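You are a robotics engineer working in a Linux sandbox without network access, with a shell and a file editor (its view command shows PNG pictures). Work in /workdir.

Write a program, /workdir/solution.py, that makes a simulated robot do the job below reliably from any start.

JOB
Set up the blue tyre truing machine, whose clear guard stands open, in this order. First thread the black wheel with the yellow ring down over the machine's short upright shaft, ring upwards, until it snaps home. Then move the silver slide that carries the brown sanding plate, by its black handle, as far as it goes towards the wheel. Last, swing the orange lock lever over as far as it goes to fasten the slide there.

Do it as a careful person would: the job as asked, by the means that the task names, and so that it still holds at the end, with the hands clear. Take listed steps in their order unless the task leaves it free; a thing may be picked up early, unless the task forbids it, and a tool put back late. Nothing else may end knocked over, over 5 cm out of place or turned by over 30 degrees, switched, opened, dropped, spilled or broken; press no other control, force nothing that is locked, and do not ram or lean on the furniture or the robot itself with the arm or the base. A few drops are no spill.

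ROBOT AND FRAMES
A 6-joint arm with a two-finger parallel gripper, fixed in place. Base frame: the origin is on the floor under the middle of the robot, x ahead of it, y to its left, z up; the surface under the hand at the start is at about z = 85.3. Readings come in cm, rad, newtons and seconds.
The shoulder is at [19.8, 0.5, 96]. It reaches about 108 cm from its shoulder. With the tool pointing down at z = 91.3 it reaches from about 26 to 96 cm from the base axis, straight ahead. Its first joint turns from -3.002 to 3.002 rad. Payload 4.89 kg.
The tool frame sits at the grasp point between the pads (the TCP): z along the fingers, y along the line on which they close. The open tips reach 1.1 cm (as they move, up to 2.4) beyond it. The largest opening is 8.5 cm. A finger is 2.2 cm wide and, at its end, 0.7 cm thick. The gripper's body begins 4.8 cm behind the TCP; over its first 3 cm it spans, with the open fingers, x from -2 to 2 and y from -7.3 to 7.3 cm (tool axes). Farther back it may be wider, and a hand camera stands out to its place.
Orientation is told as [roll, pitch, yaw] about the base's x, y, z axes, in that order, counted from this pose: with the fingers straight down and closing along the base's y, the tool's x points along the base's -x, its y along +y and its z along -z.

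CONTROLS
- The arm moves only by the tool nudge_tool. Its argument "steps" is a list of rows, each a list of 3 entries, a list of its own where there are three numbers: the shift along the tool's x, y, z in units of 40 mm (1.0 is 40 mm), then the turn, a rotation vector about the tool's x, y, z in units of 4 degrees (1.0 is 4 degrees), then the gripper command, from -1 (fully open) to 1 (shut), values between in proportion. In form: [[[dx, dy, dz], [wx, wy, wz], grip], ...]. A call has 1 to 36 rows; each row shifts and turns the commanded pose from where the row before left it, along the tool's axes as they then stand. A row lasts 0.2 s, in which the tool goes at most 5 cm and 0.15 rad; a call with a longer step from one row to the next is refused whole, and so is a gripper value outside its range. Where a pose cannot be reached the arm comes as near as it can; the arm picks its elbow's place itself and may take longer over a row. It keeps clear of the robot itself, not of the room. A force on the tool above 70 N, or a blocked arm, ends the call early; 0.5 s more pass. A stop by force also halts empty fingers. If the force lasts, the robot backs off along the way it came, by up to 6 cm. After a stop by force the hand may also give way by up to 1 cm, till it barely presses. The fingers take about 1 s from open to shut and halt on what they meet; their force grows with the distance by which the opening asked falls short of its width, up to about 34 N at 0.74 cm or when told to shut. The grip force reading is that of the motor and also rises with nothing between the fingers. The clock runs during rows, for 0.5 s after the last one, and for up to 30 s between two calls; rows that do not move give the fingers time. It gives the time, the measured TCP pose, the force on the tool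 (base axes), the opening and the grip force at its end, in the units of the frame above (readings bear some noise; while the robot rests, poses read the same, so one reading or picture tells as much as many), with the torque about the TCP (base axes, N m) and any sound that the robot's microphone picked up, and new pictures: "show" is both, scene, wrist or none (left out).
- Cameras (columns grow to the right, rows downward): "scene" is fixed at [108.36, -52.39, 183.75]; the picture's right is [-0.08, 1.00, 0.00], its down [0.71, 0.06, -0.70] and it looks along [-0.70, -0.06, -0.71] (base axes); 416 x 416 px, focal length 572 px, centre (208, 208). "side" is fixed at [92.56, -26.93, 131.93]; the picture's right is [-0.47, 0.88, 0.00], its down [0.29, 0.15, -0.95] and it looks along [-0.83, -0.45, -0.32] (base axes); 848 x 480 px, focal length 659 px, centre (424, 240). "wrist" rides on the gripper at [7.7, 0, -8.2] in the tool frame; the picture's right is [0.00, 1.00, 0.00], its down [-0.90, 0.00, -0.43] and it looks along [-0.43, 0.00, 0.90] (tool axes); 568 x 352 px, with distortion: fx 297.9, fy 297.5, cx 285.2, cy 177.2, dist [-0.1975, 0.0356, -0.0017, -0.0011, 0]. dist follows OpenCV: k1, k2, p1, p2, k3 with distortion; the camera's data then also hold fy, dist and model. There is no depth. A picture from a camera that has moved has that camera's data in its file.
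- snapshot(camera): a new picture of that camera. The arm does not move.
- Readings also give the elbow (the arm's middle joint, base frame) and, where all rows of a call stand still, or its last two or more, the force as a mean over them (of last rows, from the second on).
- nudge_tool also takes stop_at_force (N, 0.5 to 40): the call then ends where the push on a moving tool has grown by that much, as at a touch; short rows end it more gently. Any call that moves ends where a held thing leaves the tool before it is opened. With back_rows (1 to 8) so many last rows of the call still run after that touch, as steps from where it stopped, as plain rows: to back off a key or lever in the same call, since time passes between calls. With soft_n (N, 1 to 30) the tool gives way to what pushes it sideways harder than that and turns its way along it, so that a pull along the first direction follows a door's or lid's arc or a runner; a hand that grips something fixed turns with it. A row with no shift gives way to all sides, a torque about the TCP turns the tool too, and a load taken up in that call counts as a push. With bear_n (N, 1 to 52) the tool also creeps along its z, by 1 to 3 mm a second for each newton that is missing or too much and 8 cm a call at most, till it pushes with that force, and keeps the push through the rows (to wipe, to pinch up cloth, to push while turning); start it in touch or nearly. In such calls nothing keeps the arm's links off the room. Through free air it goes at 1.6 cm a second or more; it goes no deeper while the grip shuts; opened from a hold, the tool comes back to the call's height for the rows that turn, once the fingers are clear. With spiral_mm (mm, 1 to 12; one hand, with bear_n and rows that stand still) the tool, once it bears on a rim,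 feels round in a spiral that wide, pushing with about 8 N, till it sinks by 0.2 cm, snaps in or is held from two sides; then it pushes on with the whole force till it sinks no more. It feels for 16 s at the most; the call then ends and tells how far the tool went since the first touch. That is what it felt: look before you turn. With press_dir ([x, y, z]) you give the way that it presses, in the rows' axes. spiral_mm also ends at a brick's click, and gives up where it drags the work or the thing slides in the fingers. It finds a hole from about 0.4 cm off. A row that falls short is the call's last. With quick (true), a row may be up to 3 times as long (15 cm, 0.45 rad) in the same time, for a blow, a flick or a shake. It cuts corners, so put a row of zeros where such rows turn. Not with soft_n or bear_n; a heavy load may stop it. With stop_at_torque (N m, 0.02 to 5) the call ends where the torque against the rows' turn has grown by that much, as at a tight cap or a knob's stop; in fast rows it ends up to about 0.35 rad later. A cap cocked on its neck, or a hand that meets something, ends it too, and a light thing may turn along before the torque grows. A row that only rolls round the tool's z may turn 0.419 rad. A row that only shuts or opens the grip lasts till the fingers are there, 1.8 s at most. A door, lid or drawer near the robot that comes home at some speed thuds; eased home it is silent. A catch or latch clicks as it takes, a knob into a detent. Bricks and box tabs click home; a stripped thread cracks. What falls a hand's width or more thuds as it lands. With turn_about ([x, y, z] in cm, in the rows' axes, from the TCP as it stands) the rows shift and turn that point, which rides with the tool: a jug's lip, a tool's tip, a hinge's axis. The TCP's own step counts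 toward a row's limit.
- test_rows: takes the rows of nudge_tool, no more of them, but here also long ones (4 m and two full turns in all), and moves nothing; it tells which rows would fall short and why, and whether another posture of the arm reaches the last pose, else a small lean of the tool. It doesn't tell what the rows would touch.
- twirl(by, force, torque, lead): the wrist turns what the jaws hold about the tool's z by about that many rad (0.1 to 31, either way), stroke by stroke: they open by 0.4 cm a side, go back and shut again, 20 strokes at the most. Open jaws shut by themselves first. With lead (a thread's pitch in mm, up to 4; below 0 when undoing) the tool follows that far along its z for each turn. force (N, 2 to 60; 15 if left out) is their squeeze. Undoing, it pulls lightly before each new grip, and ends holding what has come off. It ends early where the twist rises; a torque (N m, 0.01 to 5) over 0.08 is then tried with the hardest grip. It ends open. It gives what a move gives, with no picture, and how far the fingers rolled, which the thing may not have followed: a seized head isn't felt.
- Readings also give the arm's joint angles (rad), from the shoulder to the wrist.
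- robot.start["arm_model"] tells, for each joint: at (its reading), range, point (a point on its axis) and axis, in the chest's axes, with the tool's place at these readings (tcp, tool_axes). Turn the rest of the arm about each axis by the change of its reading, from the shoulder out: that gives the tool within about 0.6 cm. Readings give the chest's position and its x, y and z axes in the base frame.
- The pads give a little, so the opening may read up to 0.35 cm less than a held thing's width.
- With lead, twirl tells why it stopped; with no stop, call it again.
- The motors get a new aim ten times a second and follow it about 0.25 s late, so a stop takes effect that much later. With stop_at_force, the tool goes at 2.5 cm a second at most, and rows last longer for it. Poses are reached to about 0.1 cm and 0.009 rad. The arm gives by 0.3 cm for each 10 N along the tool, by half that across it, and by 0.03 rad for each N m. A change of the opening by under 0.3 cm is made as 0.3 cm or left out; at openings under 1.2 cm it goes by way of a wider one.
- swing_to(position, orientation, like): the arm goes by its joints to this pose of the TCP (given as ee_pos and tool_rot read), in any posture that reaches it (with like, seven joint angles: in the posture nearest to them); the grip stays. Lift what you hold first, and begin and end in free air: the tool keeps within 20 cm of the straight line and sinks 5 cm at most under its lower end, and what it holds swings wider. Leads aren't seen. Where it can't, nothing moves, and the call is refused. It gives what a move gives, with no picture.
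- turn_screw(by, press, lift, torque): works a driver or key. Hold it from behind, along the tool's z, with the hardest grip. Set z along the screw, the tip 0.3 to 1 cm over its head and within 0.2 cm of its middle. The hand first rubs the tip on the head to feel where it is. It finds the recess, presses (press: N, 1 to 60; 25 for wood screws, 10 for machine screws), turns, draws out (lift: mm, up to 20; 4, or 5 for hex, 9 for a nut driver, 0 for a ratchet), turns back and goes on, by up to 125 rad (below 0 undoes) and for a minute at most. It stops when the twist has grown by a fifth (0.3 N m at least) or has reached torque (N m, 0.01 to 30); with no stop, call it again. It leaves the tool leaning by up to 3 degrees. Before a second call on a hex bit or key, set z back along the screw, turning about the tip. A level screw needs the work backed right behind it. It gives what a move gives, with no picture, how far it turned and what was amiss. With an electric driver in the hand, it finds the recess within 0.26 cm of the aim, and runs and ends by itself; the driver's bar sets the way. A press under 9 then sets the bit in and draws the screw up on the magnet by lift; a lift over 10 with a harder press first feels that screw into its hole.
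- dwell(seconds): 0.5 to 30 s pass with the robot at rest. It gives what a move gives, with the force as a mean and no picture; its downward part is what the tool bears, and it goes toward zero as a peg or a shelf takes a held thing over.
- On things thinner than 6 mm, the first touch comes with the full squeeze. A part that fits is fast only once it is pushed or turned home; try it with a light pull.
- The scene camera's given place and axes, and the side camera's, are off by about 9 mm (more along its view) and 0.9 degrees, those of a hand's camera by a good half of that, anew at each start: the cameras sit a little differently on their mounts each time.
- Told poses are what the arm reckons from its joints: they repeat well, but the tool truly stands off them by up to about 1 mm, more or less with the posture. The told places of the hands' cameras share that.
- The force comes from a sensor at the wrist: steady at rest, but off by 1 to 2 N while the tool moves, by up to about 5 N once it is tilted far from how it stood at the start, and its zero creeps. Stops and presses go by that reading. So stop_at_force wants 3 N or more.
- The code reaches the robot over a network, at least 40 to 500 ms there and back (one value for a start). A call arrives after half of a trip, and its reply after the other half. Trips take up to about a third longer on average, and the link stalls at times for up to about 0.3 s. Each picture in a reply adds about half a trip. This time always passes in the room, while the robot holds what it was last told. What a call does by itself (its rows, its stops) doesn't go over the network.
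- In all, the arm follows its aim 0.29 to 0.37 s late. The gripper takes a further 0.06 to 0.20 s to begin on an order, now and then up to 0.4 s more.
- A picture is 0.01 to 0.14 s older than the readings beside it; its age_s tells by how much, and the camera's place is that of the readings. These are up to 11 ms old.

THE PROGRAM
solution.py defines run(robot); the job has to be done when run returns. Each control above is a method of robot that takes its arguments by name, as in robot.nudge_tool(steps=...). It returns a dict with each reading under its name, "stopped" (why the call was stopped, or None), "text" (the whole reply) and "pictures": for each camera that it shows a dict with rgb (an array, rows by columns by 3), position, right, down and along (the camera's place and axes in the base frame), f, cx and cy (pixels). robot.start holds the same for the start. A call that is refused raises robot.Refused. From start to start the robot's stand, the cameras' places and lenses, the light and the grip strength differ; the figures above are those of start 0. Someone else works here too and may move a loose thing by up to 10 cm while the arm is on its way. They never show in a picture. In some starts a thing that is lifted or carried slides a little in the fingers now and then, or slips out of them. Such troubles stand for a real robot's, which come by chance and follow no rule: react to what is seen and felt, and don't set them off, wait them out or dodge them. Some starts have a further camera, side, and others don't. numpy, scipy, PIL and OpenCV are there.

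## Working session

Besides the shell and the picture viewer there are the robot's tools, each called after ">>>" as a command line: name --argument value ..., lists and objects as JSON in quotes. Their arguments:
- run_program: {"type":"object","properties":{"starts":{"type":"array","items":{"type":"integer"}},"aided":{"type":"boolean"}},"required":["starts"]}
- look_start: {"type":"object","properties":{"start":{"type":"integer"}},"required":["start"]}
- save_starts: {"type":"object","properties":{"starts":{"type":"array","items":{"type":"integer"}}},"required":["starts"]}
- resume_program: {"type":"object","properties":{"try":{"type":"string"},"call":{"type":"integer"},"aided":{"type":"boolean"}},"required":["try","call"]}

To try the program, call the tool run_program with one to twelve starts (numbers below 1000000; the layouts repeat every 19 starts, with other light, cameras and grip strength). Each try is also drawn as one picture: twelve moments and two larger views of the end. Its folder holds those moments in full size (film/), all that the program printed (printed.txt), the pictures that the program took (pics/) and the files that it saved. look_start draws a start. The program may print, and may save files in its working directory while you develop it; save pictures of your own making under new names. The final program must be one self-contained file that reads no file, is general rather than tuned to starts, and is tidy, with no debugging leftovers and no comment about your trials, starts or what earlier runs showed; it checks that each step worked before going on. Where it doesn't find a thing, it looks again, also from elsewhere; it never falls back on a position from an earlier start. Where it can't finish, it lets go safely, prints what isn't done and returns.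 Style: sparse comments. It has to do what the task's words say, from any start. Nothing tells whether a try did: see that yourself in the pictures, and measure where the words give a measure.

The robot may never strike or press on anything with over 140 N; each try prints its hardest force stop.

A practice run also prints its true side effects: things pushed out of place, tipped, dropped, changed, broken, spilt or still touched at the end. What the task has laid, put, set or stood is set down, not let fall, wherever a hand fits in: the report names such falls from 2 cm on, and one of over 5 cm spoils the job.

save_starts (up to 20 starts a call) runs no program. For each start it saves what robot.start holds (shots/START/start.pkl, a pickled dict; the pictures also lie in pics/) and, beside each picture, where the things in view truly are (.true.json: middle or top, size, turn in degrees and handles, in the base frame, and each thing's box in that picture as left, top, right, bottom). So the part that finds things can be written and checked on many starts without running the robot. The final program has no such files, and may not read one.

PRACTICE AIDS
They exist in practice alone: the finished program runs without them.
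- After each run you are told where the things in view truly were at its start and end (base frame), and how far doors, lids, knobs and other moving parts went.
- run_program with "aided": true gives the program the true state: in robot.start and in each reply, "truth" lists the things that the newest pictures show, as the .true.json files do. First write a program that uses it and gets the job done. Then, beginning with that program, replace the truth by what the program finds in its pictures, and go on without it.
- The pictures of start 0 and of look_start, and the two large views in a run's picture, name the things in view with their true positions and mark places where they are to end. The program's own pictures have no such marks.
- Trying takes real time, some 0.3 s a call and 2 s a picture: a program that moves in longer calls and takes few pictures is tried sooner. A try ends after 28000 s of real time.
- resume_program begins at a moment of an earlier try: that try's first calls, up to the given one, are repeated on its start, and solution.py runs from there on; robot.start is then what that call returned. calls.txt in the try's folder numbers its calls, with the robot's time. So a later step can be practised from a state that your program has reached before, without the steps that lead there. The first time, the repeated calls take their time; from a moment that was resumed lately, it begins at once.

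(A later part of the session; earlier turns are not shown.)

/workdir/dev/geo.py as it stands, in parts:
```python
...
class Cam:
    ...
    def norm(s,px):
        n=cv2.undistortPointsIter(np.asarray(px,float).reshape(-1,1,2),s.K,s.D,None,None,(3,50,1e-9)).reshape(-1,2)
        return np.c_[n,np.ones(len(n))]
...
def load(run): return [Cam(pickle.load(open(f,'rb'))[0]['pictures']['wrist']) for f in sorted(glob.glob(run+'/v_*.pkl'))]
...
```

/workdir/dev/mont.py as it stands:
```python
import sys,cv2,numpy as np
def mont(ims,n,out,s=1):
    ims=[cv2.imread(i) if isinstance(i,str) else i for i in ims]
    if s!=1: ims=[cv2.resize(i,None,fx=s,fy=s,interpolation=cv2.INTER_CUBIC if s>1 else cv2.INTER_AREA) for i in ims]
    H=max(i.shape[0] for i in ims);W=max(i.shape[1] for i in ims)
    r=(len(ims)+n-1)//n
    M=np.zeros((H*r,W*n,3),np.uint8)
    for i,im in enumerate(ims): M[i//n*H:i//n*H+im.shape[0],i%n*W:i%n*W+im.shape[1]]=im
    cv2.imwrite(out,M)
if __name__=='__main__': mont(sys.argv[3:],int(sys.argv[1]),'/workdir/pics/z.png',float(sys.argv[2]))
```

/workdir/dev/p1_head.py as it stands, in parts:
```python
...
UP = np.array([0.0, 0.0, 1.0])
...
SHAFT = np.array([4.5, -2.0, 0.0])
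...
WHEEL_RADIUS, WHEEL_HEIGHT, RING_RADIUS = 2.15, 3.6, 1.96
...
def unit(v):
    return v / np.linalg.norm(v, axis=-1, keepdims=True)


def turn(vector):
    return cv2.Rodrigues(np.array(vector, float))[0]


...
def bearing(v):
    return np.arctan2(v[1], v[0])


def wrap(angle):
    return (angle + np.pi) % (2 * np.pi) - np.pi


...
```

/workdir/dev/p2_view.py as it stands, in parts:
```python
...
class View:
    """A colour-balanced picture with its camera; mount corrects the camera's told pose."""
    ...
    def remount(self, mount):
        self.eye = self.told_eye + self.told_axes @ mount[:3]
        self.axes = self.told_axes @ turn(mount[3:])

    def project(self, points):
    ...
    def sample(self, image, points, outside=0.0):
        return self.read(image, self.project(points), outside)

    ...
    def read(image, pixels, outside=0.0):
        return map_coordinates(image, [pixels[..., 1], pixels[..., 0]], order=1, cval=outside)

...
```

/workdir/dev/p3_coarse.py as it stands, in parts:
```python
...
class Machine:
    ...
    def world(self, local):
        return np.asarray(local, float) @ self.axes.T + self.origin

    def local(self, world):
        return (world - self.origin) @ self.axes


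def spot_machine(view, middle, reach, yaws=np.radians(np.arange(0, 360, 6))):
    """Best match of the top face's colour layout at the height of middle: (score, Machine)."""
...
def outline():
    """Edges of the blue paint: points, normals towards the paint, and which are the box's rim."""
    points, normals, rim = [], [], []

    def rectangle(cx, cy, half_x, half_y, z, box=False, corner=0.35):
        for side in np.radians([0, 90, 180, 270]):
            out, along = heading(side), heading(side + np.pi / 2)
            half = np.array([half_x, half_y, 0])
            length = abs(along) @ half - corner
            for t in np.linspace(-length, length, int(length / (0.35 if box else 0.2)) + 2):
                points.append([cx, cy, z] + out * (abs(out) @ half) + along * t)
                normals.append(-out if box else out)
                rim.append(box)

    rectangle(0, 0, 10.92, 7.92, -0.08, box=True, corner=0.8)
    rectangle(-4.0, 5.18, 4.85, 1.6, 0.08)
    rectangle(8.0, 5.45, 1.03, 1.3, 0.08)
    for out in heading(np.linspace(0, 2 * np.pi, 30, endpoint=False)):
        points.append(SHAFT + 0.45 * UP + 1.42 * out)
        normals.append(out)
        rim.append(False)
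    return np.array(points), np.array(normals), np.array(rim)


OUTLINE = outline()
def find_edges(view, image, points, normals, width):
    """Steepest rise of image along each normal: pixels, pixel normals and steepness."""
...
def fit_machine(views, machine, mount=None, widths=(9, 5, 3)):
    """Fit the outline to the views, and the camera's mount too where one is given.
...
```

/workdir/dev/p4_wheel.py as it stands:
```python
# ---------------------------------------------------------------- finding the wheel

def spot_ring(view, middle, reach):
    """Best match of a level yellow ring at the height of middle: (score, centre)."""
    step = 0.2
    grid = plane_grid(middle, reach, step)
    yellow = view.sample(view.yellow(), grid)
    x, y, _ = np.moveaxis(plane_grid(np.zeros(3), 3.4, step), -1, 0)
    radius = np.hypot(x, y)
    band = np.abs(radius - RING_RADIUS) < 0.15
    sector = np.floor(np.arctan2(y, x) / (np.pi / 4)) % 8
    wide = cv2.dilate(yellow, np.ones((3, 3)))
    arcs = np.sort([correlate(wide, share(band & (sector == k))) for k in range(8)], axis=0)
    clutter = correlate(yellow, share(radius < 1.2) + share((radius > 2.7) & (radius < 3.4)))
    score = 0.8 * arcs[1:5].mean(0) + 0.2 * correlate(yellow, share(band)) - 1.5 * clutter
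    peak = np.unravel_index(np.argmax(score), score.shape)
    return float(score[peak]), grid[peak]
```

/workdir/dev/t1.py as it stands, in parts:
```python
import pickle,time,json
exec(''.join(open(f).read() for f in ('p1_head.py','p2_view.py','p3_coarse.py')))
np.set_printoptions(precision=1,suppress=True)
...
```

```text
truly, parts that move: truer arbor turns from 0 (shut) to 360 (open) degrees: 0 at the start, 0 to 0 on the way, 0 at the end; truer feed slide slides from 0 (shut) to 26 (open) mm: 0 at the start, 0 to 0 on the way, 0 at the end; truer feed lock lever turns from 0 (shut) to 70 (open) degrees: 0 at the start, 0 to 0 on the way, 0 at the end; tyre warmer lid turns from 0 (shut) to 105 (open) degrees: -0 at the start, -0 to -0 on the way, -0 at the end; warmer heat dial turns from 0 (shut) to 140 (open) degrees: 0 at the start, 0 to 0 on the way, 0 at the end; sprung abrasive plate slides from 0 (shut) to 3 (open) mm: -0 at the start, -0 to -0 on the way, -0 at the end; truer power switch slides from 0 (shut) to 10 (open) mm: 0 at the start, 0 to 0 on the way, 0 at the end; truer guard turns from 0 (shut) to 105 (open) degrees: 105 at the start, 105 to 105 on the way, 105 at the end
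first 5.9 [ 29.67 -64.07 115.75] [ 29.68 -64.03 115.8 ] [-1.415  0.442  0.     0.988  1.428  1.567  0.885] None
1.4044313430786133 [ 28.63421006 -66.83663803  92.00893655] 5.494365381195395 [0.87368421]
cal 9.5 [ 28.64 -64.04 107.98] [ 28.64 -64.01 108.01] [-1.468  0.255  0.     1.562  2.149  1.464 -0.314] None
cal 12.7 [ 30.   -65.44 107.  ] [ 30.05 -65.43 107.01] [-1.299  0.407  0.     1.358  1.958  1.906  1.031] None
cal 16.2 [ 32.84 -66.91 107.94] [ 32.88 -66.85 108.01] [-1.375  0.534  0.     1.049  1.583  1.573  2.292] None
cal 19.6 [ 29.98 -66.85 106.99] [ 30.05 -66.84 107.01] [-1.415  0.506  0.     1.115  1.621  1.571  0.944] None
wheel 22.2 [ 50.01 -64.45 108.86] [ 50.02 -64.45 108.9 ] [-1.145  0.719  0.     0.719  1.44   1.571  1.216] None
wheel 25.4 [ 49.99 -64.48 108.81] [ 50.02 -64.45 108.9 ] [-1.143  0.592  0.     0.988  1.752  1.574 -0.009] None
wheel 28.7 [ 53.41 -69.33 100.8 ] [ 53.4 -69.4 100.9] [-1.129  0.925  0.     0.559  1.48   1.576  1.23 ] None
wheel 30.3 [ 53.43 -69.37  95.86] [ 53.4 -69.4  95.9] [-1.129  0.922  0.     0.691  1.611  1.576  1.229] None

start 11: the program ran to its end; ended at 41 s after 18 calls; force stops 0; side effects: truer feed was not taken as far as it goes; truer lock was not taken as far as it goes; picture: runs/007_start11/film.png
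truly, at the start (base frame, cm): truer arbor middle [30.1, -71.1, 93.8], turned to 0.0 degrees (shut 0.0, open 360.0); truer feed slide middle [24.2, -65.2, 93.8], slid to 0.0 (shut 0.0, open 2.6); truer feed lock lever middle [24.9, -62.2, 94.2], turned to 0.0 degrees (shut 0.0, open 70.0); tyre warmer lid middle [19.0, -41.8, 93.4], turned to -0.0 degrees (shut 0.0, open 105.0); sprung abrasive plate middle [26.7, -67.7, 95.8], slid to -0.0 (shut 0.0, open 0.3); tyre warmer plug middle [-6.1, -62.7, 94.2], turned 135.0 degrees; tyre truer plug middle [5.2, -74.0, 94.2], turned 135.0 degrees; tyre warmer cord middle [2.7, -54.7, 86.1]; warmer heat dial middle [22.9, -32.0, 92.5], turned to 0.0 degrees (shut 0.0, open 140.0); tyre warmer middle [21.2, -39.6, 88.9], turned 135.0 degrees; truer guard middle [22.5, -78.2, 96.5], turned to 105.0 degrees (shut 0.0, open 105.0); tyre truer middle [28.3, -66.5, 90.9], turned 135.0 degrees; tyre truer cord middle [10.8, -71.1, 86.7]; truer power switch middle [38.2, -67.9, 92.4], slid to 0.0 (shut 0.0, open 1.0); hex driver middle [46.0, -48.2, 93.8], turned 135.0 degrees; hex driver middle [48.6, -50.7, 93.8], turned 135.0 degrees
truly, at the end (base frame, cm): truer arbor middle [30.1, -71.1, 93.8], turned to 0.0 degrees (shut 0.0, open 360.0); truer feed slide middle [24.2, -65.2, 93.8], slid to 0.0 (shut 0.0, open 2.6); truer feed lock lever middle [24.9, -62.2, 94.2], turned to 0.0 degrees (shut 0.0, open 70.0); yellow-ringed rear wheel middle [54.4, -68.6, 87.1], turned 145.0 degrees; blue-ringed rear wheel middle [49.5, -64.3, 87.1], turned -175.0 degrees; nut driver middle [62.2, -70.0, 86.2], turned -70.0 degrees; hex driver middle [53.7, -55.8, 93.8], turned 135.0 degrees; triangular wishbone middle [61.7, -77.5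, 85.6], turned 135.0 degrees; hex driver middle [51.1, -53.2, 93.8], turned 135.0 degrees; treaded touring wheel middle [48.5, -83.1, 89.8], turned -162.0 degrees; truer power switch middle [38.2, -67.9, 92.4], slid to 0.0 (shut 0.0, open 1.0); arched wishbone middle [60.7, -83.5, 85.6], turned 135.0 degrees; driver stand middle [49.9, -52.0, 87.6], turned 135.0 degrees; treaded touring wheel middle [48.5, -83.1, 86.9], turned 175.0 degrees; hex driver middle [48.6, -50.7, 93.8], turned 135.0 degrees; roll damper middle [55.5, -87.0, 86.1], turned 138.0 degrees
truly, parts that move: truer arbor turns from 0 (shut) to 360 (open) degrees: 0 at the start, 0 to 0 on the way, 0 at the end; truer feed slide slides from 0 (shut) to 26 (open) mm: 0 at the start, 0 to 0 on the way, 0 at the end; truer feed lock lever turns from 0 (shut) to 70 (open) degrees: 0 at the start, 0 to 0 on the way, 0 at the end; tyre warmer lid turns from 0 (shut) to 105 (open) degrees: -0 at the start, -0 to -0 on the way, -0 at the end; sprung abrasive plate slides from 0 (shut) to 3 (open) mm: -0 at the start, -0 to -0 on the way, -0 at the end; warmer heat dial turns from 0 (shut) to 140 (open) degrees: 0 at the start, 0 to 0 on the way, 0 at the end; truer guard turns from 0 (shut) to 105 (open) degrees: 105 at the start, 105 to 105 on the way, 105 at the end; truer power switch slides from 0 (shut) to 10 (open) mm: 0 at the start, 0 to 0 on the way, 0 at the end
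first 6.1 [ 34.16 -63.03 115.9 ] [ 34.18 -63.03 115.8 ] [-1.347  0.463  0.     0.953  1.415  1.566  0.955] None
1.4344735145568848 [ 27.49809748 -65.88049598  91.62256643] 5.501289595931276 [0.83157895]
cal 10.8 [ 27.51 -63.05 107.7 ] [ 27.49 -63.05 107.62] [-1.489  0.227  0.     1.606  2.159  1.45  -0.337] None
cal 15.1 [ 28.93 -64.46 106.7 ] [ 28.91 -64.46 106.62] [-1.312  0.372  0.     1.417  1.993  1.897  1.007] None
cal 19.7 [ 31.76 -65.9  107.66] [ 31.74 -65.87 107.62] [-1.389  0.501  0.     1.107  1.602  1.569  2.274] None
cal 24.4 [ 28.92 -65.91 106.67] [ 28.91 -65.88 106.62] [-1.429  0.475  0.     1.171  1.644  1.573  0.922] None
wheel 28.7 [ 53.   -62.98 108.95] [ 52.92 -62.99 108.9 ] [-1.101  0.742  0.     0.677  1.419  1.573  1.25 ] None
wheel 33.0 [ 52.97 -62.97 108.99] [ 52.92 -62.99 108.9 ] [-1.101  0.607  0.     0.956  1.735  1.573  0.03 ] None
wheel 37.4 [ 56.57 -67.82 100.93] [ 56.5 -67.8 100.9] [-1.089  0.953  0.     0.501  1.452  1.573  1.267] None
wheel 40.2 [ 56.58 -67.82  95.95] [ 56.5 -67.8  95.9] [-1.089  0.944  0.     0.648  1.588  1.573  1.265] None

start 13: the program ran to its end; ended at 32 s after 18 calls; force stops 0; side effects: truer feed was not taken as far as it goes; truer lock was not taken as far as it goes; picture: runs/007_start13/film.png
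truly, at the start (base frame, cm): truer arbor middle [33.6, -74.6, 93.8], turned to 0.0 degrees (shut 0.0, open 360.0); truer feed slide middle [27.7, -68.8, 93.8], slid to 0.0 (shut 0.0, open 2.6); truer feed lock lever middle [28.4, -65.7, 94.2], turned to 0.0 degrees (shut 0.0, open 70.0); tyre warmer plug middle [-2.6, -66.2, 94.2], turned 135.0 degrees; tyre warmer lid middle [22.6, -45.3, 93.4], turned to -0.0 degrees (shut 0.0, open 105.0); tyre warmer cord middle [6.3, -58.3, 86.1]; warmer heat dial middle [26.4, -35.5, 92.5], turned to 0.0 degrees (shut 0.0, open 140.0); tyre warmer middle [24.7, -43.1, 88.9], turned 135.0 degrees; tyre truer plug middle [8.8, -77.5, 94.2], turned 135.0 degrees; sprung abrasive plate middle [30.2, -71.2, 95.8], slid to -0.0 (shut 0.0, open 0.3); tyre truer cord middle [14.3, -74.7, 86.7]
truly, at the end (base frame, cm): truer arbor middle [33.6, -74.6, 93.8], turned to 0.0 degrees (shut 0.0, open 360.0); truer feed slide middle [27.7, -68.8, 93.8], slid to 0.0 (shut 0.0, open 2.6); truer feed lock lever middle [28.4, -65.7, 94.2], turned to 0.0 degrees (shut 0.0, open 70.0); yellow-ringed rear wheel middle [58.0, -72.1, 87.1], turned 145.0 degrees; blue-ringed rear wheel middle [53.0, -67.9, 87.1], turned -175.0 degrees; hex driver middle [57.2, -59.3, 93.8], turned 135.0 degrees; nut driver middle [65.7, -73.6, 86.2], turned -70.0 degrees; hex driver middle [54.7, -56.8, 93.8], turned 135.0 degrees; triangular wishbone middle [65.2, -81.0, 85.6], turned 135.0 degrees; truer power switch middle [41.7, -71.4, 92.4], slid to 0.0 (shut 0.0, open 1.0); driver stand middle [53.4, -55.5, 87.6], turned 135.0 degrees; treaded touring wheel middle [52.1, -86.6, 89.8], turned -162.0 degrees; hex driver middle [52.1, -54.2, 93.8], turned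 135.0 degrees; treaded touring wheel middle [52.1, -86.6, 86.9], turned 175.0 degrees; arched wishbone middle [64.2, -87.0, 85.6], turned 135.0 degrees; hex driver middle [49.6, -51.7, 93.8], turned 135.0 degrees
truly, parts that move: truer arbor turns from 0 (shut) to 360 (open) degrees: 0 at the start, 0 to 0 on the way, 0 at the end; truer feed slide slides from 0 (shut) to 26 (open) mm: 0 at the start, 0 to 0 on the way, 0 at the end; truer feed lock lever turns from 0 (shut) to 70 (open) degrees: 0 at the start, 0 to 0 on the way, 0 at the end; tyre warmer lid turns from 0 (shut) to 105 (open) degrees: -0 at the start, -0 to -0 on the way, -0 at the end; warmer heat dial turns from 0 (shut) to 140 (open) degrees: 0 at the start, 0 to 0 on the way, 0 at the end; sprung abrasive plate slides from 0 (shut) to 3 (open) mm: -0 at the start, -0 to -0 on the way, -0 at the end; truer power switch slides from 0 (shut) to 10 (open) mm: 0 at the start, 0 to 0 on the way, 0 at the end; truer guard turns from 0 (shut) to 105 (open) degrees: 105 at the start, 105 to 105 on the way, 105 at the end
first 6.4 [ 35.46 -65.25 115.82] [ 35.47 -65.32 115.8 ] [-1.335  0.543  0.     0.833  1.374  1.571  1.068] None
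1.436981439590454 [ 31.62897139 -70.0194216   91.14910306] 5.504318582467459 [0.85263158]
cal 10.3 [ 31.61 -67.18 107.21] [ 31.61 -67.19 107.15] [-1.429  0.353  0.     1.456  2.142  1.468 -0.284] None
cal 13.7 [ 33.04 -68.6  106.15] [ 33.03 -68.6  106.15] [-1.269  0.51   0.     1.225  1.923  1.906  1.045] None
cal 17.2 [ 35.87 -69.99 107.13] [ 35.87 -69.99 107.15] [-1.344  0.653  0.     0.878  1.527  1.571  2.314] None
cal 20.7 [ 32.99 -69.97 106.16] [ 33.04 -70.01 106.15] [-1.382  0.62   0.     0.956  1.574  1.573  0.969] None
wheel 23.7 [ 55.3  -65.9  108.86] [ 55.31 -65.99 108.9 ] [-1.091  0.915  0.     0.367  1.279  1.573  1.258] None
wheel 27.0 [ 55.27 -65.93 108.9 ] [ 55.31 -65.99 108.9 ] [-1.093  0.723  0.     0.77   1.667  1.573  0.037] None
wheel 30.5 [ 57.68 -69.17 100.88] [ 57.7 -69.2 100.9] [-1.086  1.054  0.     0.311  1.363  1.569  1.264] None
wheel 32.2 [ 58.92 -70.75  95.92] [ 58.9 -70.8  95.9] [-1.08   1.143  0.     0.26   1.403  1.569  1.267] None

start 15: the program ran to its end; ended at 36 s after 18 calls; force stops 0; side effects: truer feed was not taken as far as it goes; truer lock was not taken as far as it goes; picture: runs/007_start15/film.png
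truly, at the start (base frame, cm): truer arbor middle [33.6, -74.6, 93.8], turned to 0.0 degrees (shut 0.0, open 360.0); truer feed slide middle [27.7, -68.8, 93.8], slid to 0.0 (shut 0.0, open 2.6); truer feed lock lever middle [28.4, -65.7, 94.2], turned to 0.0 degrees (shut 0.0, open 70.0); sponge middle [49.5, -42.4, 86.9]; microfibre cloth middle [41.7, -23.7, 85.3], its own corners [[56.1, -22.6, 85.3], [41.1, -9.7, 85.3], [28.1, -24.7, 85.6], [43.1, -37.5, 85.3]], 100% lying open; hex driver middle [49.6, -51.7, 93.8], turned 135.0 degrees; warmer heat dial middle [26.4, -35.5, 92.5], turned to 0.0 degrees (shut 0.0, open 140.0); hex driver middle [52.1, -54.2, 93.8], turned 135.0 degrees; dusting brush middle [64.9, -42.0, 85.8], turned -155.0 degrees; hex driver middle [54.7, -56.8, 93.8], turned 135.0 degrees; driver stand middle [53.4, -55.5, 87.6], turned 135.0 degrees; tyre warmer lid middle [22.6, -45.3, 93.4], turned to -0.0 degrees (shut 0.0, open 105.0); tyre warmer middle [24.7, -43.1, 88.9], turned 135.0 degrees; hex driver middle [57.2, -59.3, 93.8], turned 135.0 degrees; spur gear middle [73.3, -53.5, 85.9], turned 135.0 degrees
truly, at the end (base frame, cm): truer arbor middle [33.6, -74.6, 93.8], turned to 0.0 degrees (shut 0.0, open 360.0); truer feed slide middle [27.7, -68.8, 93.8], slid to 0.0 (shut 0.0, open 2.6); truer feed lock lever middle [28.4, -65.7, 94.2], turned to 0.0 degrees (shut 0.0, open 70.0); yellow-ringed rear wheel middle [58.0, -72.1, 87.1], turned 145.0 degrees; blue-ringed rear wheel middle [53.0, -67.9, 87.1], turned -175.0 degrees; hex driver middle [57.2, -59.3, 93.8], turned 135.0 degrees; nut driver middle [65.7, -73.6, 86.2], turned -70.0 degrees; truer power switch middle [41.7, -71.4, 92.4], slid to 0.0 (shut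 0.0, open 1.0); hex driver middle [54.7, -56.8, 93.8], turned 135.0 degrees; triangular wishbone middle [65.2, -81.0, 85.6], turned 135.0 degrees; treaded touring wheel middle [52.1, -86.6, 89.8], turned -162.0 degrees; treaded touring wheel middle [52.1, -86.6, 86.9], turned 175.0 degrees; driver stand middle [53.4, -55.5, 87.6], turned 135.0 degrees; hex driver middle [52.1, -54.2, 93.8], turned 135.0 degrees; arched wishbone middle [64.2, -87.0, 85.6], turned 135.0 degrees; tyre caddy middle [52.8, -90.2, 87.7], turned 102.0 degrees
truly, parts that move: truer arbor turns from 0 (shut) to 360 (open) degrees: 0 at the start, 0 to 0 on the way, 0 at the end; truer feed slide slides from 0 (shut) to 26 (open) mm: 0 at the start, 0 to 0 on the way, 0 at the end; truer feed lock lever turns from 0 (shut) to 70 (open) degrees: 0 at the start, 0 to 0 on the way, 0 at the end; warmer heat dial turns from 0 (shut) to 140 (open) degrees: 0 at the start, 0 to 0 on the way, 0 at the end; tyre warmer lid turns from 0 (shut) to 105 (open) degrees: -0 at the start, -0 to -0 on the way, -0 at the end; sprung abrasive plate slides from 0 (shut) to 3 (open) mm: -0 at the start, -0 to -0 on the way, -0 at the end; truer power switch slides from 0 (shut) to 10 (open) mm: 0 at the start, 0 to 0 on the way, 0 at the end; truer guard turns from 0 (shut) to 105 (open) degrees: 105 at the start, 105 to 105 on the way, 105 at the end
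first 6.2 [ 33.96 -66.35 115.8 ] [ 33.97 -66.32 115.8 ] [-1.36   0.555  0.     0.813  1.365  1.567  1.042] None
1.425158143043518 [ 32.35926138 -70.34260612  92.37263132] 5.485459094281851 [0.86315789]
cal 10.6 [ 32.39 -67.54 108.42] [ 32.39 -67.51 108.37] [-1.415  0.36   0.     1.415  2.114  1.477 -0.251] None
cal 14.3 [ 33.78 -68.96 107.42] [ 33.79 -68.95 107.37] [-1.258  0.525  0.     1.168  1.873  1.913  1.08 ] None
cal 18.3 [ 36.56 -70.38 108.41] [ 36.6  -70.39 108.37] [-1.337  0.672  0.     0.813  1.487  1.567  2.339] None
cal 22.2 [ 33.76 -70.35 107.5 ] [ 33.77 -70.36 107.37] [-1.374  0.639  0.     0.89   1.525  1.566  0.995] None
wheel 25.4 [ 53.9  -66.65 108.98] [ 53.9  -66.73 108.9 ] [-1.112  0.902  0.     0.387  1.288  1.569  1.257] None
wheel 29.5 [ 53.87 -66.73 109.02] [ 53.9  -66.73 108.9 ] [-1.112  0.719  0.     0.77   1.66   1.574  0.038] None
wheel 33.3 [ 56.5  -70.3  100.95] [ 56.53 -70.38 100.9 ] [-1.103  1.065  0.     0.288  1.354  1.569  1.265] None
wheel 35.4 [ 57.35 -71.58  95.95] [ 57.4 -71.6  95.9] [-1.101  1.122  0.     0.304  1.424  1.569  1.267] None

start 9: the program ran to its end; ended at 37 s after 18 calls; force stops 0; side effects: truer feed was not taken as far as it goes; truer lock was not taken as far as it goes; picture: runs/007_start9/film.png
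truly, at the start (base frame, cm): truer arbor middle [26.5, -74.6, 93.8], turned to 0.0 degrees (shut 0.0, open 360.0); truer feed slide middle [20.7, -68.8, 93.8], slid to 0.0 (shut 0.0, open 2.6); truer feed lock lever middle [21.3, -65.7, 94.2], turned to 0.0 degrees (shut 0.0, open 70.0); dusting brush middle [57.9, -42.0, 85.8], turned -155.0 degrees; sponge middle [42.4, -42.4, 86.9]; microfibre cloth middle [34.7, -23.7, 85.3], its own corners [[49.0, -22.6, 85.3], [34.0, -9.7, 85.3], [21.1, -24.7, 85.6], [36.0, -37.5, 85.3]], 100% lying open; hex driver middle [42.5, -51.7, 93.8], turned 135.0 degrees; hex driver middle [45.0, -54.2, 93.8], turned 135.0 degrees; hex driver middle [47.6, -56.8, 93.8], turned 135.0 degrees; driver stand middle [46.3, -55.5, 87.6], turned 135.0 degrees; hex driver middle [50.1, -59.3, 93.8], turned 135.0 degrees; spur gear middle [66.2, -53.5, 85.9], turned 135.0 degrees; warmer heat dial middle [19.4, -35.5, 92.5], turned to 0.0 degrees (shut 0.0, open 140.0)
truly, at the end (base frame, cm): truer arbor middle [26.5, -74.6, 93.8], turned to 0.0 degrees (shut 0.0, open 360.0); truer feed slide middle [20.7, -68.8, 93.8], slid to 0.0 (shut 0.0, open 2.6); truer feed lock lever middle [21.3, -65.7, 94.2], turned to 0.0 degrees (shut 0.0, open 70.0); yellow-ringed rear wheel middle [50.9, -72.1, 87.1], turned 145.0 degrees; blue-ringed rear wheel middle [46.0, -67.9, 87.1], turned -175.0 degrees; hex driver middle [50.1, -59.3, 93.8], turned 135.0 degrees; nut driver middle [58.6, -73.6, 86.2], turned -70.0 degrees; hex driver middle [47.6, -56.8, 93.8], turned 135.0 degrees; triangular wishbone middle [58.1, -81.0, 85.6], turned 135.0 degrees; truer power switch middle [34.6, -71.4, 92.4], slid to 0.0 (shut 0.0, open 1.0); treaded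 touring wheel middle [45.0, -86.6, 89.8], turned -162.0 degrees; driver stand middle [46.3, -55.5, 87.6], turned 135.0 degrees; treaded touring wheel middle [45.0, -86.6, 86.9], turned 175.0 degrees; hex driver middle [45.0, -54.2, 93.8], turned 135.0 degrees; arched wishbone middle [57.1, -87.0, 85.6], turned 135.0 degrees; tyre caddy middle [45.8, -90.2, 87.7], turned 102.0 degrees
truly, parts that move: truer arbor turns from 0 (shut) to 360 (open) degrees: 0 at the start, 0 to 0 on the way, 0 at the end; truer feed slide slides from 0 (shut) to 26 (open) mm: 0 at the start, 0 to 0 on the way, 0 at the end; truer feed lock lever turns from 0 (shut) to 70 (open) degrees: 0 at the start, 0 to 0 on the way, 0 at the end; warmer heat dial turns from 0 (shut) to 140 (open) degrees: 0 at the start, 0 to 0 on the way, 0 at the end; sprung abrasive plate slides from 0 (shut) to 3 (open) mm: -0 at the start, -0 to -0 on the way, -0 at the end; truer power switch slides from 0 (shut) to 10 (open) mm: 0 at the start, 0 to 0 on the way, 0 at the end; truer guard turns from 0 (shut) to 105 (open) degrees: 105 at the start, 105 to 105 on the way, 105 at the end; tyre warmer lid turns from 0 (shut) to 105 (open) degrees: -0 at the start, -0 to -0 on the way, -0 at the end
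first 6.4 [ 29.19 -66.53 115.73] [ 29.18 -66.53 115.8 ] [-1.428  0.506  0.     0.89   1.395  1.567  0.876] None
1.4129202365875244 [ 25.13595296 -69.68378369  91.53362302] 5.494302751600381 [0.85263158]
cal 10.8 [ 25.18 -66.9  107.52] [ 25.15 -66.86 107.53] [-1.532  0.297  0.     1.52   2.142  1.44  -0.372] None
cal 14.7 [ 26.58 -68.34 106.52] [ 26.56 -68.27 106.53] [-1.358  0.44   0.     1.328  1.979  1.894  0.962] None
cal 18.7 [ 29.44 -69.74 107.51] [ 29.38 -69.7  107.53] [-1.429  0.578  0.     0.99   1.566  1.573  2.234] None
cal 22.8 [ 26.6  -69.74 106.54] [ 26.55 -69.69 106.53] [-1.468  0.552  0.     1.056  1.609  1.576  0.892] None
wheel 26.2 [ 48.13 -66.21 108.86] [ 48.08 -66.24 108.9 ] [-1.175  0.735  0.     0.693  1.429  1.574  1.185] None
wheel 30.1 [ 48.12 -66.23 108.88] [ 48.08 -66.24 108.9 ] [-1.178  0.604  0.     0.967  1.744  1.564 -0.038] None
wheel 34.0 [ 51.3  -71.27 100.9 ] [ 51.3 -71.3 100.9] [-1.164  0.948  0.     0.511  1.456  1.571  1.19 ] None
wheel 36.2 [ 51.3  -71.28  95.87] [ 51.3 -71.3  95.9] [-1.164  0.939  0.     0.656  1.59   1.571  1.19 ] None
```

```bash
cd /workdir/dev; cat > lib.py <<'EOF'
import pickle,glob,time,sys
from mont import mont
for _f in sorted(glob.glob('/workdir/dev/p[1-5]_*.py')): exec(compile(open(_f).read(),_f,'exec'))
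np.set_printoptions(precision=2,suppress=True,linewidth=200)
def loadrun(run): return [(f.split('_')[-1][:-4],)+pickle.load(open(f,'rb')) for f in sorted(glob.glob(run+'/v_*.pkl'))]
def truth(r,name):
    for t in r.get('truth',[]):
        if name in t['name']: return t
TR={0:(24.72,-70.02),1:(31.79,-70.02),2:(28.26,-66.48)}
EOF
cat > t2.py <<'EOF'
from lib import *
ims=[];out={}
for run in sorted(glob.glob('../runs/007_start*')):
    D=loadrun(run)
    if not D: continue
    V=[View(r['pictures']['wrist']) for t,r,a in D if t in('first','cal')]
    A=np.array(truth(D[1][1],'arbor')['centre'])
    s,m=spot_machine(V[0],np.r_[A[:2],91.8],20);m,_,ag=fit_machine(V[:1],m)
    t=time.time()
    m,mo,ag=fit_machine(V,m,np.zeros(6),widths=(18,10,5,3))
    print(run[-7:],m.world(SHAFT)-np.r_[A[:2],91.8],np.degrees(wrap(m.yaw)).round(2),mo[:3],np.degrees(mo[3:]),ag,round(time.time()-t,1))
    out[run]=(m.origin,m.yaw,mo)
    for v in V[1:5]:
        im=v.rgb[:,:,::-1].clip(0,255).astype('u1').copy()
        for p in v.project(m.world(OUTLINE[0])): cv2.circle(im,tuple(np.round(p).astype(int)),1,(0,255,0),-1)
        if run[-2:] in('11','t8','15'): ims.append(im)
pickle.dump(out,open('cal007.pkl','wb'))
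mont(ims,4,'../pics/z.png',.8)
EOF
python3 t2.py
```

```text
_start1 [-0.01 -0.15 -0.08] -44.83 [-0.09  0.13  0.58] [-0.41  0.16  0.06] [0.84 0.75 0.83 0.81 0.86] 0.2
start11 [ 0.04 -0.01  0.02] -44.76 [ 0.83 -0.16 -0.26] [-0.27  0.35  0.03] [0.83 0.72 0.85 0.84 0.85] 0.3
start13 [-0.04 -0.03 -0.03] -44.74 [ 0.01 -0.01 -0.62] [-0.33  0.15  0.13] [0.85 0.79 0.84 0.83 0.86] 0.2
start15 [ 0.04  0.09 -0.14] -44.54 [-0.44 -0.17  0.66] [-0.05 -0.23 -1.2 ] [0.85 0.74 0.84 0.81 0.84] 0.2
_start2 [-0.07  0.08 -0.11] -44.95 [ 0.39  0.22 -0.24] [-0.34  0.22 -0.2 ] [0.83 0.8  0.86 0.85 0.86] 0.2
_start3 [ 0.05 -0.05 -0.19] -44.59 [-0.28 -0.42 -1.46] [-0.24 -0.01 -0.29] [0.87 0.77 0.87 0.84 0.86] 0.3
_start4 [ 0.06 -0.03 -0.05] -44.96 [ 0.32 -0.11 -0.44] [-0.25  0.34  0.23] [0.87 0.77 0.84 0.81 0.86] 0.2
_start8 [0.12 0.   0.02] -44.67 [-0.14 -0.23  0.11] [-0.12 -0.3  -0.61] [0.87 0.72 0.83 0.81 0.86] 0.3
_start9 [ 0.11 -0.14 -0.03] -44.77 [-0.09  0.46  0.  ] [-0.25  0.28 -0.34] [0.85 0.7  0.85 0.82 0.86] 0.3
```

View /workdir/pics/z.png

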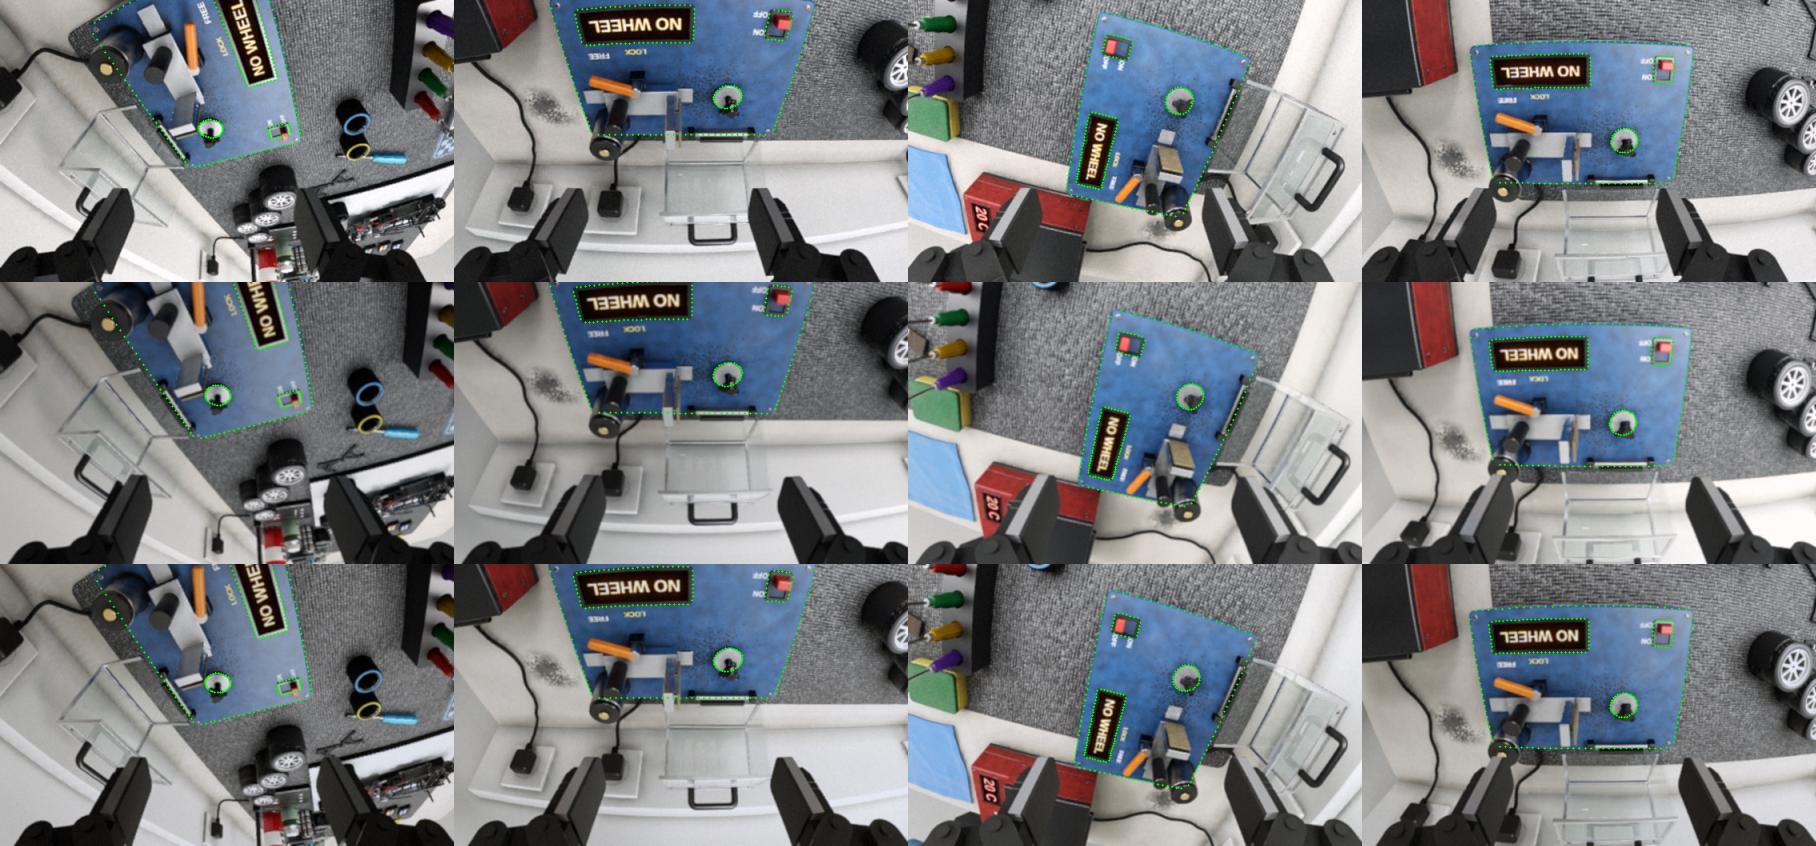

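```bash
cd /workdir/dev; cat > t3.py <<'EOF'
from lib import *
cal=pickle.load(open('cal007.pkl','rb'))
P,N,rim=OUTLINE
lab=np.array([('rim' if r else 'disp' if p[0]<2 else 'sw' if p[1]>3 else 'fl')+(str(int(round(np.degrees(bearing(n))/90))%4)) for p,n,r in zip(P,N,rim)])
names=sorted(set(lab));data=[]
for k,(run,(o,y,mo)) in enumerate(cal.items()):
    m=Machine(o,y)
    for t,r,a in loadrun(run):
        if t not in('first','cal'):continue
        v=View(r['pictures']['wrist'],mo)
        use=(~rim|(((m.local(v.eye)-P)*N).sum(1)>.5))
        at,ac,st=find_edges(v,v.b-v.r,m.world(P),N@m.axes.T,3)
        use&=st>2
        data.append((k,v,np.where(use)[0],at[use],ac[use]))
li=np.array([names.index(l) for l in lab]);n=len(cal)
x0=np.r_[np.concatenate([np.r_[o,y,mo] for o,y,mo in cal.values()]),np.zeros(len(names)+4)]
g=np.array([['ri','di','sw','fl'].index(l[:2]) for l in lab])
def f(x):
    off=x[10*n:10*n+len(names)];dz=x[-4:];Q=P+N*off[li][:,None]+dz[g][:,None]*UP;out=[]
    for k,v,i,at,ac in data:
        s=x[10*k:10*k+10];v.remount(s[4:]);out.append(((v.project(Machine(s[:3],s[3]).world(Q[i]))-at)*ac).sum(1))
    d=dict(zip(names,off))
    out.append([100*(d['fl0']-d['fl2']),100*(d['fl1']-d['fl3']),100*(np.mean(x[2:10*n:10])-91.8)])
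    return np.concatenate(out)
print(np.median(abs(f(x0))))
r=least_squares(f,x0,loss='cauchy',f_scale=.5,x_scale='jac',max_nfev=25);print(np.median(abs(f(r.x))))
print({k:round(float(v),3) for k,v in zip(names,r.x[10*n:])},r.x[-4:])
for k in range(n):
    s=r.x[10*k:10*k+10];print(Machine(s[:3],s[3]).world(SHAFT),np.degrees(wrap(s[3])).round(2),s[4:7],np.degrees(s[7:]))
EOF
python3 t3.py
```

```text
0.3061611205339464
0.1876890643070864
{np.str_('disp0'): -0.011, np.str_('disp1'): 0.048, np.str_('disp2'): -0.051, np.str_('disp3'): 0.01, np.str_('fl0'): 0.003, np.str_('fl1'): 0.02, np.str_('fl2'): 0.004, np.str_('fl3'): 0.07, np.str_('rim0'): 0.015, np.str_('rim1'): -0.024, np.str_('rim2'): -0.088, np.str_('rim3'): -0.089, np.str_('sw0'): -0.039, np.str_('sw1'): 0.055, np.str_('sw2'): -0.014, np.str_('sw3'): -0.03} [-121.64 -121.58 -121.48 -121.56]
[ 33.54 -74.73 213.25] -45.04 [-0.16  0.1   0.6 ] [-0.41  0.26  0.3 ]
[ 30.09 -71.1  213.34] -45.0 [ 0.73 -0.19 -0.24] [-0.27  0.5   0.31]
[ 33.51 -74.64 213.32] -45.02 [-0.08  0.01 -0.59] [-0.26  0.28  0.46]
[ 33.59 -74.51 213.2 ] -44.85 [-0.54 -0.17  0.68] [ 0.01 -0.09 -0.83]
[ 29.98 -71.02 213.23] -45.21 [ 0.31  0.19 -0.24] [-0.36  0.35  0.1 ]
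[ 26.51 -74.66 213.2 ] -44.92 [-0.32 -0.39 -1.48] [-0.17  0.04  0.07]
[ 33.61 -74.63 213.25] -45.32 [ 0.28 -0.13 -0.4 ] [-0.18  0.37  0.59]
[ 30.17 -71.1  213.35] -45.0 [-0.22 -0.24  0.15] [-0.07 -0.19 -0.24]
[ 26.57 -74.72 213.28] -45.01 [-0.18  0.42  0.03] [-0.24  0.4  -0.06]
```

```bash
cd /workdir/dev; python3 - <<'EOF'
s=open('p3_coarse.py').read()
s=s.replace("rectangle(0, 0, 10.92, 7.92, -0.08, box=True, corner=0.8)","rectangle(0.03, 0.02, 10.96, 7.97, -0.15, box=True, corner=0.8)").replace("rectangle(-4.0, 5.18, 4.85, 1.6, 0.08)","rectangle(-3.98, 5.2, 4.82, 1.63, 0.07)").replace("rectangle(8.0, 5.45, 1.03, 1.3, 0.08)","rectangle(8.0, 5.5, 1.0, 1.3, 0.15)").replace("1.42 * out","1.44 * out")
open('p3_coarse.py','w').write(s)
EOF
cat >> p4_wheel.py <<'EOF'
def circle(centre, axis, radius, count=72):
    a = unit(np.cross(axis, np.eye(3)[np.argmin(np.abs(axis))]))
    angles = np.linspace(0, 2 * np.pi, count, endpoint=False)[:, None]
    return centre + radius * (np.cos(angles) * a + np.sin(angles) * np.cross(axis, a))


class Wheel:
    """top is the middle of the yellow ring; axis points out of that face."""

    def __init__(self, top, axis, seen=0.0):
        self.top, self.axis, self.seen = top, axis, seen
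        self.middle = top - axis * WHEEL_HEIGHT / 2
        self.foot = top - axis * WHEEL_HEIGHT
        self.tilt = np.arccos(np.clip(axis[2], -1, 1))


def fit_ring(views, top, axis=UP, level=False, slack=1.5):
    """Lay the ring on the yellow pixels around top. A level ring keeps its height and axis."""
    data = []
    for view in views:
        yellow = view.yellow()
        rows, columns = np.nonzero(yellow > 0.5)
        pixels = np.column_stack([columns, rows]).astype(float)
        scale = view.focal[0] / np.linalg.norm(top - view.eye)
        pixels = pixels[np.linalg.norm(pixels - view.project(top), axis=1)
                        < (RING_RADIUS + slack) * scale]
        if len(pixels) > 25:
            data.append((view, yellow, pixels[::len(pixels) // 500 + 1], scale))
    if not data:
        return Wheel(top, axis)
    across = np.linalg.svd(axis[None])[2][1:]

    def pose(x):
        if level:
            return top + np.r_[x, 0], axis
        return top + x[:3], turn(x[3:] @ across) @ axis

    def misses(x):
        out = []
        for view, _, pixels, scale in data:
            ring = view.project(circle(*pose(x), RING_RADIUS, 120))
            normal = unit(np.roll(ring, 1, 0) - np.roll(ring, -1, 0) + 1e-9)[:, ::-1] * [1, -1]
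            gaps = pixels[:, None] - ring
            nearest = np.argmin((gaps ** 2).sum(-1), axis=1)
            gap, normal = gaps[np.arange(len(pixels)), nearest], normal[nearest]
            off = (gap * normal).sum(1)
            beyond = np.sqrt(np.maximum((gap ** 2).sum(1) - off ** 2 - 9, 0))
            out.append(np.sign(off) * np.hypot(off, beyond) / scale)
        return np.concatenate(out)

    state = np.zeros(2 if level else 5)
    for spread in (0.6, 0.2):
        state = least_squares(misses, state, loss="cauchy", f_scale=spread, max_nfev=40).x
    ring = circle(*pose(state), RING_RADIUS)
    seen = max(np.mean(view.sample(yellow, ring) > 0.3) for view, yellow, _, _ in data)
    return Wheel(*pose(state), seen * np.mean(np.abs(misses(state)) < 0.3))


EOF
cat > t4.py <<'EOF'
from lib import *
for run in sorted(glob.glob('../runs/007_start*')):
    D=loadrun(run)
    if not D: continue
    V=[View(r['pictures']['wrist']) for t,r,a in D if t in('first','cal')]
    A=np.array(truth(D[1][1],'arbor')['centre'])
    s,m=spot_machine(V[0],np.r_[A[:2],91.8],20);m,_,ag=fit_machine(V[:1],m)
    m,mo,ag=fit_machine(V,m,np.zeros(6),widths=(18,10,5,3))
    T=np.array(truth(D[-1][1],'yellow')['centre'])+1.8*UP
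    o=f'{run[-7:]} {m.world(SHAFT)-np.r_[A[:2],91.8]} {np.degrees(wrap(m.yaw)):.2f}';W=[]
    for t,r,a in D:
        if t=='wheel':
            v=View(r['pictures']['wrist'],mo);W.append(v)
            s,p=spot_ring(v,np.r_[T[:2],m.bench+3.6],14);w=fit_ring([v],p,level=True);f=fit_ring([v],w.top)
            o+=f'\n     {s:.2f} {w.top-T} {w.seen:.2f} free {f.top-T} {np.degrees(f.tilt):.1f}' if len(W) in(1,4) else ''
    f=fit_ring(W,w.top);print(o,'all',f.top-T,np.degrees(f.tilt).round(1))
D=loadrun('../runs/003_start0')[:8]+[d for i,d in enumerate(loadrun('../runs/005_start0')) if i in(0,1,2)]
V=[View(r['pictures']['wrist']) for t,r,a in D]
m,mo,ag=fit_machine(V,Machine([25,-70.5,91.8],-np.pi/4),np.zeros(6),widths=(18,10,5,3));print(m.world(SHAFT),mo,ag)
for t,r,a in loadrun('../runs/004_start0')[4:]:
    if t!='wrist':continue
    v=View(r['pictures']['wrist'],mo);p=np.array(a['ee_pos']);t0=time.time();f=fit_ring([v],p+.5*UP);t0=time.time()-t0
    m2,_,ag=fit_machine([v],m)
    print(p,f.top-p,f.axis,round(f.seen,2),f.foot-m2.world(SHAFT),ag,round(t0,2))
EOF
python3 t4.py
```

```text
_start1 [-0.05 -0.14 -0.11] -44.99
     0.99 [-0.02 -0.15 -0.11] 0.90 free [-0.03 -0.52 -1.2 ] 1.0
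     0.98 [-0.04 -0.21 -0.11] 1.00 free [-0.18 -0.42 -0.77] 1.7 all [-0.05 -0.23 -0.26] 5.8
start11 [ 0.   -0.   -0.01] -44.94
     0.99 [ 0.07 -0.   -0.01] 0.85 free [-0.13 -0.45 -1.22] 0.2
     0.98 [ 0.06 -0.05 -0.01] 0.93 free [-0.35 -0.35 -0.81] 1.1 all [ 0.06 -0.05 -0.06] 5.8
start13 [-0.08 -0.04 -0.04] -44.94
     0.98 [-0.09 -0.08 -0.04] 0.90 free [-0.21 -0.57 -1.23] 0.4
     0.96 [-0.1  -0.15 -0.04] 0.95 free [-0.39 -0.47 -0.8 ] 1.2 all [-0.08 -0.13 -0.05] 5.9
start15 [ 0.    0.09 -0.17] -44.79
     1.00 [-0.03  0.08 -0.17] 0.86 free [-0.06 -0.28 -1.08] 1.0
     0.98 [-0.05 -0.01 -0.17] 0.97 free [-0.22 -0.24 -0.76] 1.8 all [-0.05 -0.   -0.24] 5.6
_start2 [-0.11  0.08 -0.12] -45.12
     0.99 [-0.08  0.02 -0.12] 0.89 free [-0.18 -0.34 -1.08] 1.9
     0.97 [-0.05 -0.02 -0.12] 0.97 free [-0.4  -0.32 -0.95] 0.6 all [-0.03  0.01 -0.11] 6.5
_start3 [ 0.02 -0.05 -0.17] -44.79
     0.99 [-0.01 -0.06 -0.17] 0.92 free [-0.03 -0.33 -0.95] 2.5
     0.97 [ 0.01 -0.07 -0.17] 0.97 free [-0.16 -0.28 -0.88] 1.7 all [ 0.01 -0.09 -0.2 ] 6.3
_start4 [ 0.02 -0.03 -0.1 ] -45.21
     0.99 [-0.02 -0.07 -0.1 ] 0.93 free [-0.04 -0.42 -0.96] 1.4
     0.95 [ 0.04 -0.09 -0.1 ] 0.97 free [-0.13 -0.35 -0.76] 1.3 all [ 0.02 -0.1  -0.17] 5.1
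_start8 [ 0.08  0.   -0.01] -44.92
     1.00 [ 0.14  0.01 -0.01] 0.87 free [ 0.11 -0.31 -0.93] 1.8
     0.98 [ 0.12 -0.06 -0.01] 0.95 free [-0.03 -0.25 -0.59] 2.6 all [ 0.14 -0.04 -0.03] 6.6
_start9 [ 0.08 -0.13 -0.07] -44.94
     0.99 [ 0.04 -0.12 -0.07] 0.90 free [-0.03 -0.5  -1.03] 0.8
     0.96 [ 0.08 -0.14 -0.07] 0.98 free [-0.17 -0.43 -0.83] 1.0 all [ 0.05 -0.18 -0.17] 5.9
[ 27.11 -74.21  93.28] [-0.47 -0.46 -1.85  0.01 -0.01  0.  ] [0.87 0.85 0.86 0.84 0.87 0.83 0.84 0.86 0.76 0.76 0.68]
[ 50.9  -72.13  88.39] [0.31 0.07 1.66] [-0.01 -0.01  1.  ] 1.0 [24.13  2.2  -6.83] [0.] 0.21
[ 50.88 -72.08  94.99] [0.3  0.06 1.65] [-0.01  0.01  1.  ] 1.0 [24.11  2.16 -0.24] [0.] 0.21
[ 26.44 -74.58 102.97] [0.33 0.02 1.63] [-0.01 -0.    1.  ] 1.0 [-0.33 -0.33  7.73] [0.84] 0.19
[ 26.46 -74.59  99.48] [0.3  0.05 1.6 ] [-0.01 -0.    1.  ] 1.0 [-0.3  -0.34  4.22] [0.8] 0.19
[ 26.5  -74.62  97.11] [0.26 0.01 1.6 ] [-0.01 -0.02  1.  ] 1.0 [-0.3  -0.33  1.83] [0.73] 0.13
[ 26.5  -74.62  97.09] [0.28 0.01 1.57] [-0.01 -0.01  1.  ] 1.0 [-0.29 -0.36  1.8 ] [0.72] 0.17
[ 26.51 -74.62  97.08] [0.29 0.05 1.6 ] [-0.01 -0.01  1.  ] 1.0 [-0.27 -0.35  1.81] [0.72] 0.17
[ 26.53 -74.57  96.96] [ 0.29 -0.01  1.61] [-0.01 -0.01  1.  ] 1.0 [-0.26 -0.33  1.71] [0.72] 0.18
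```

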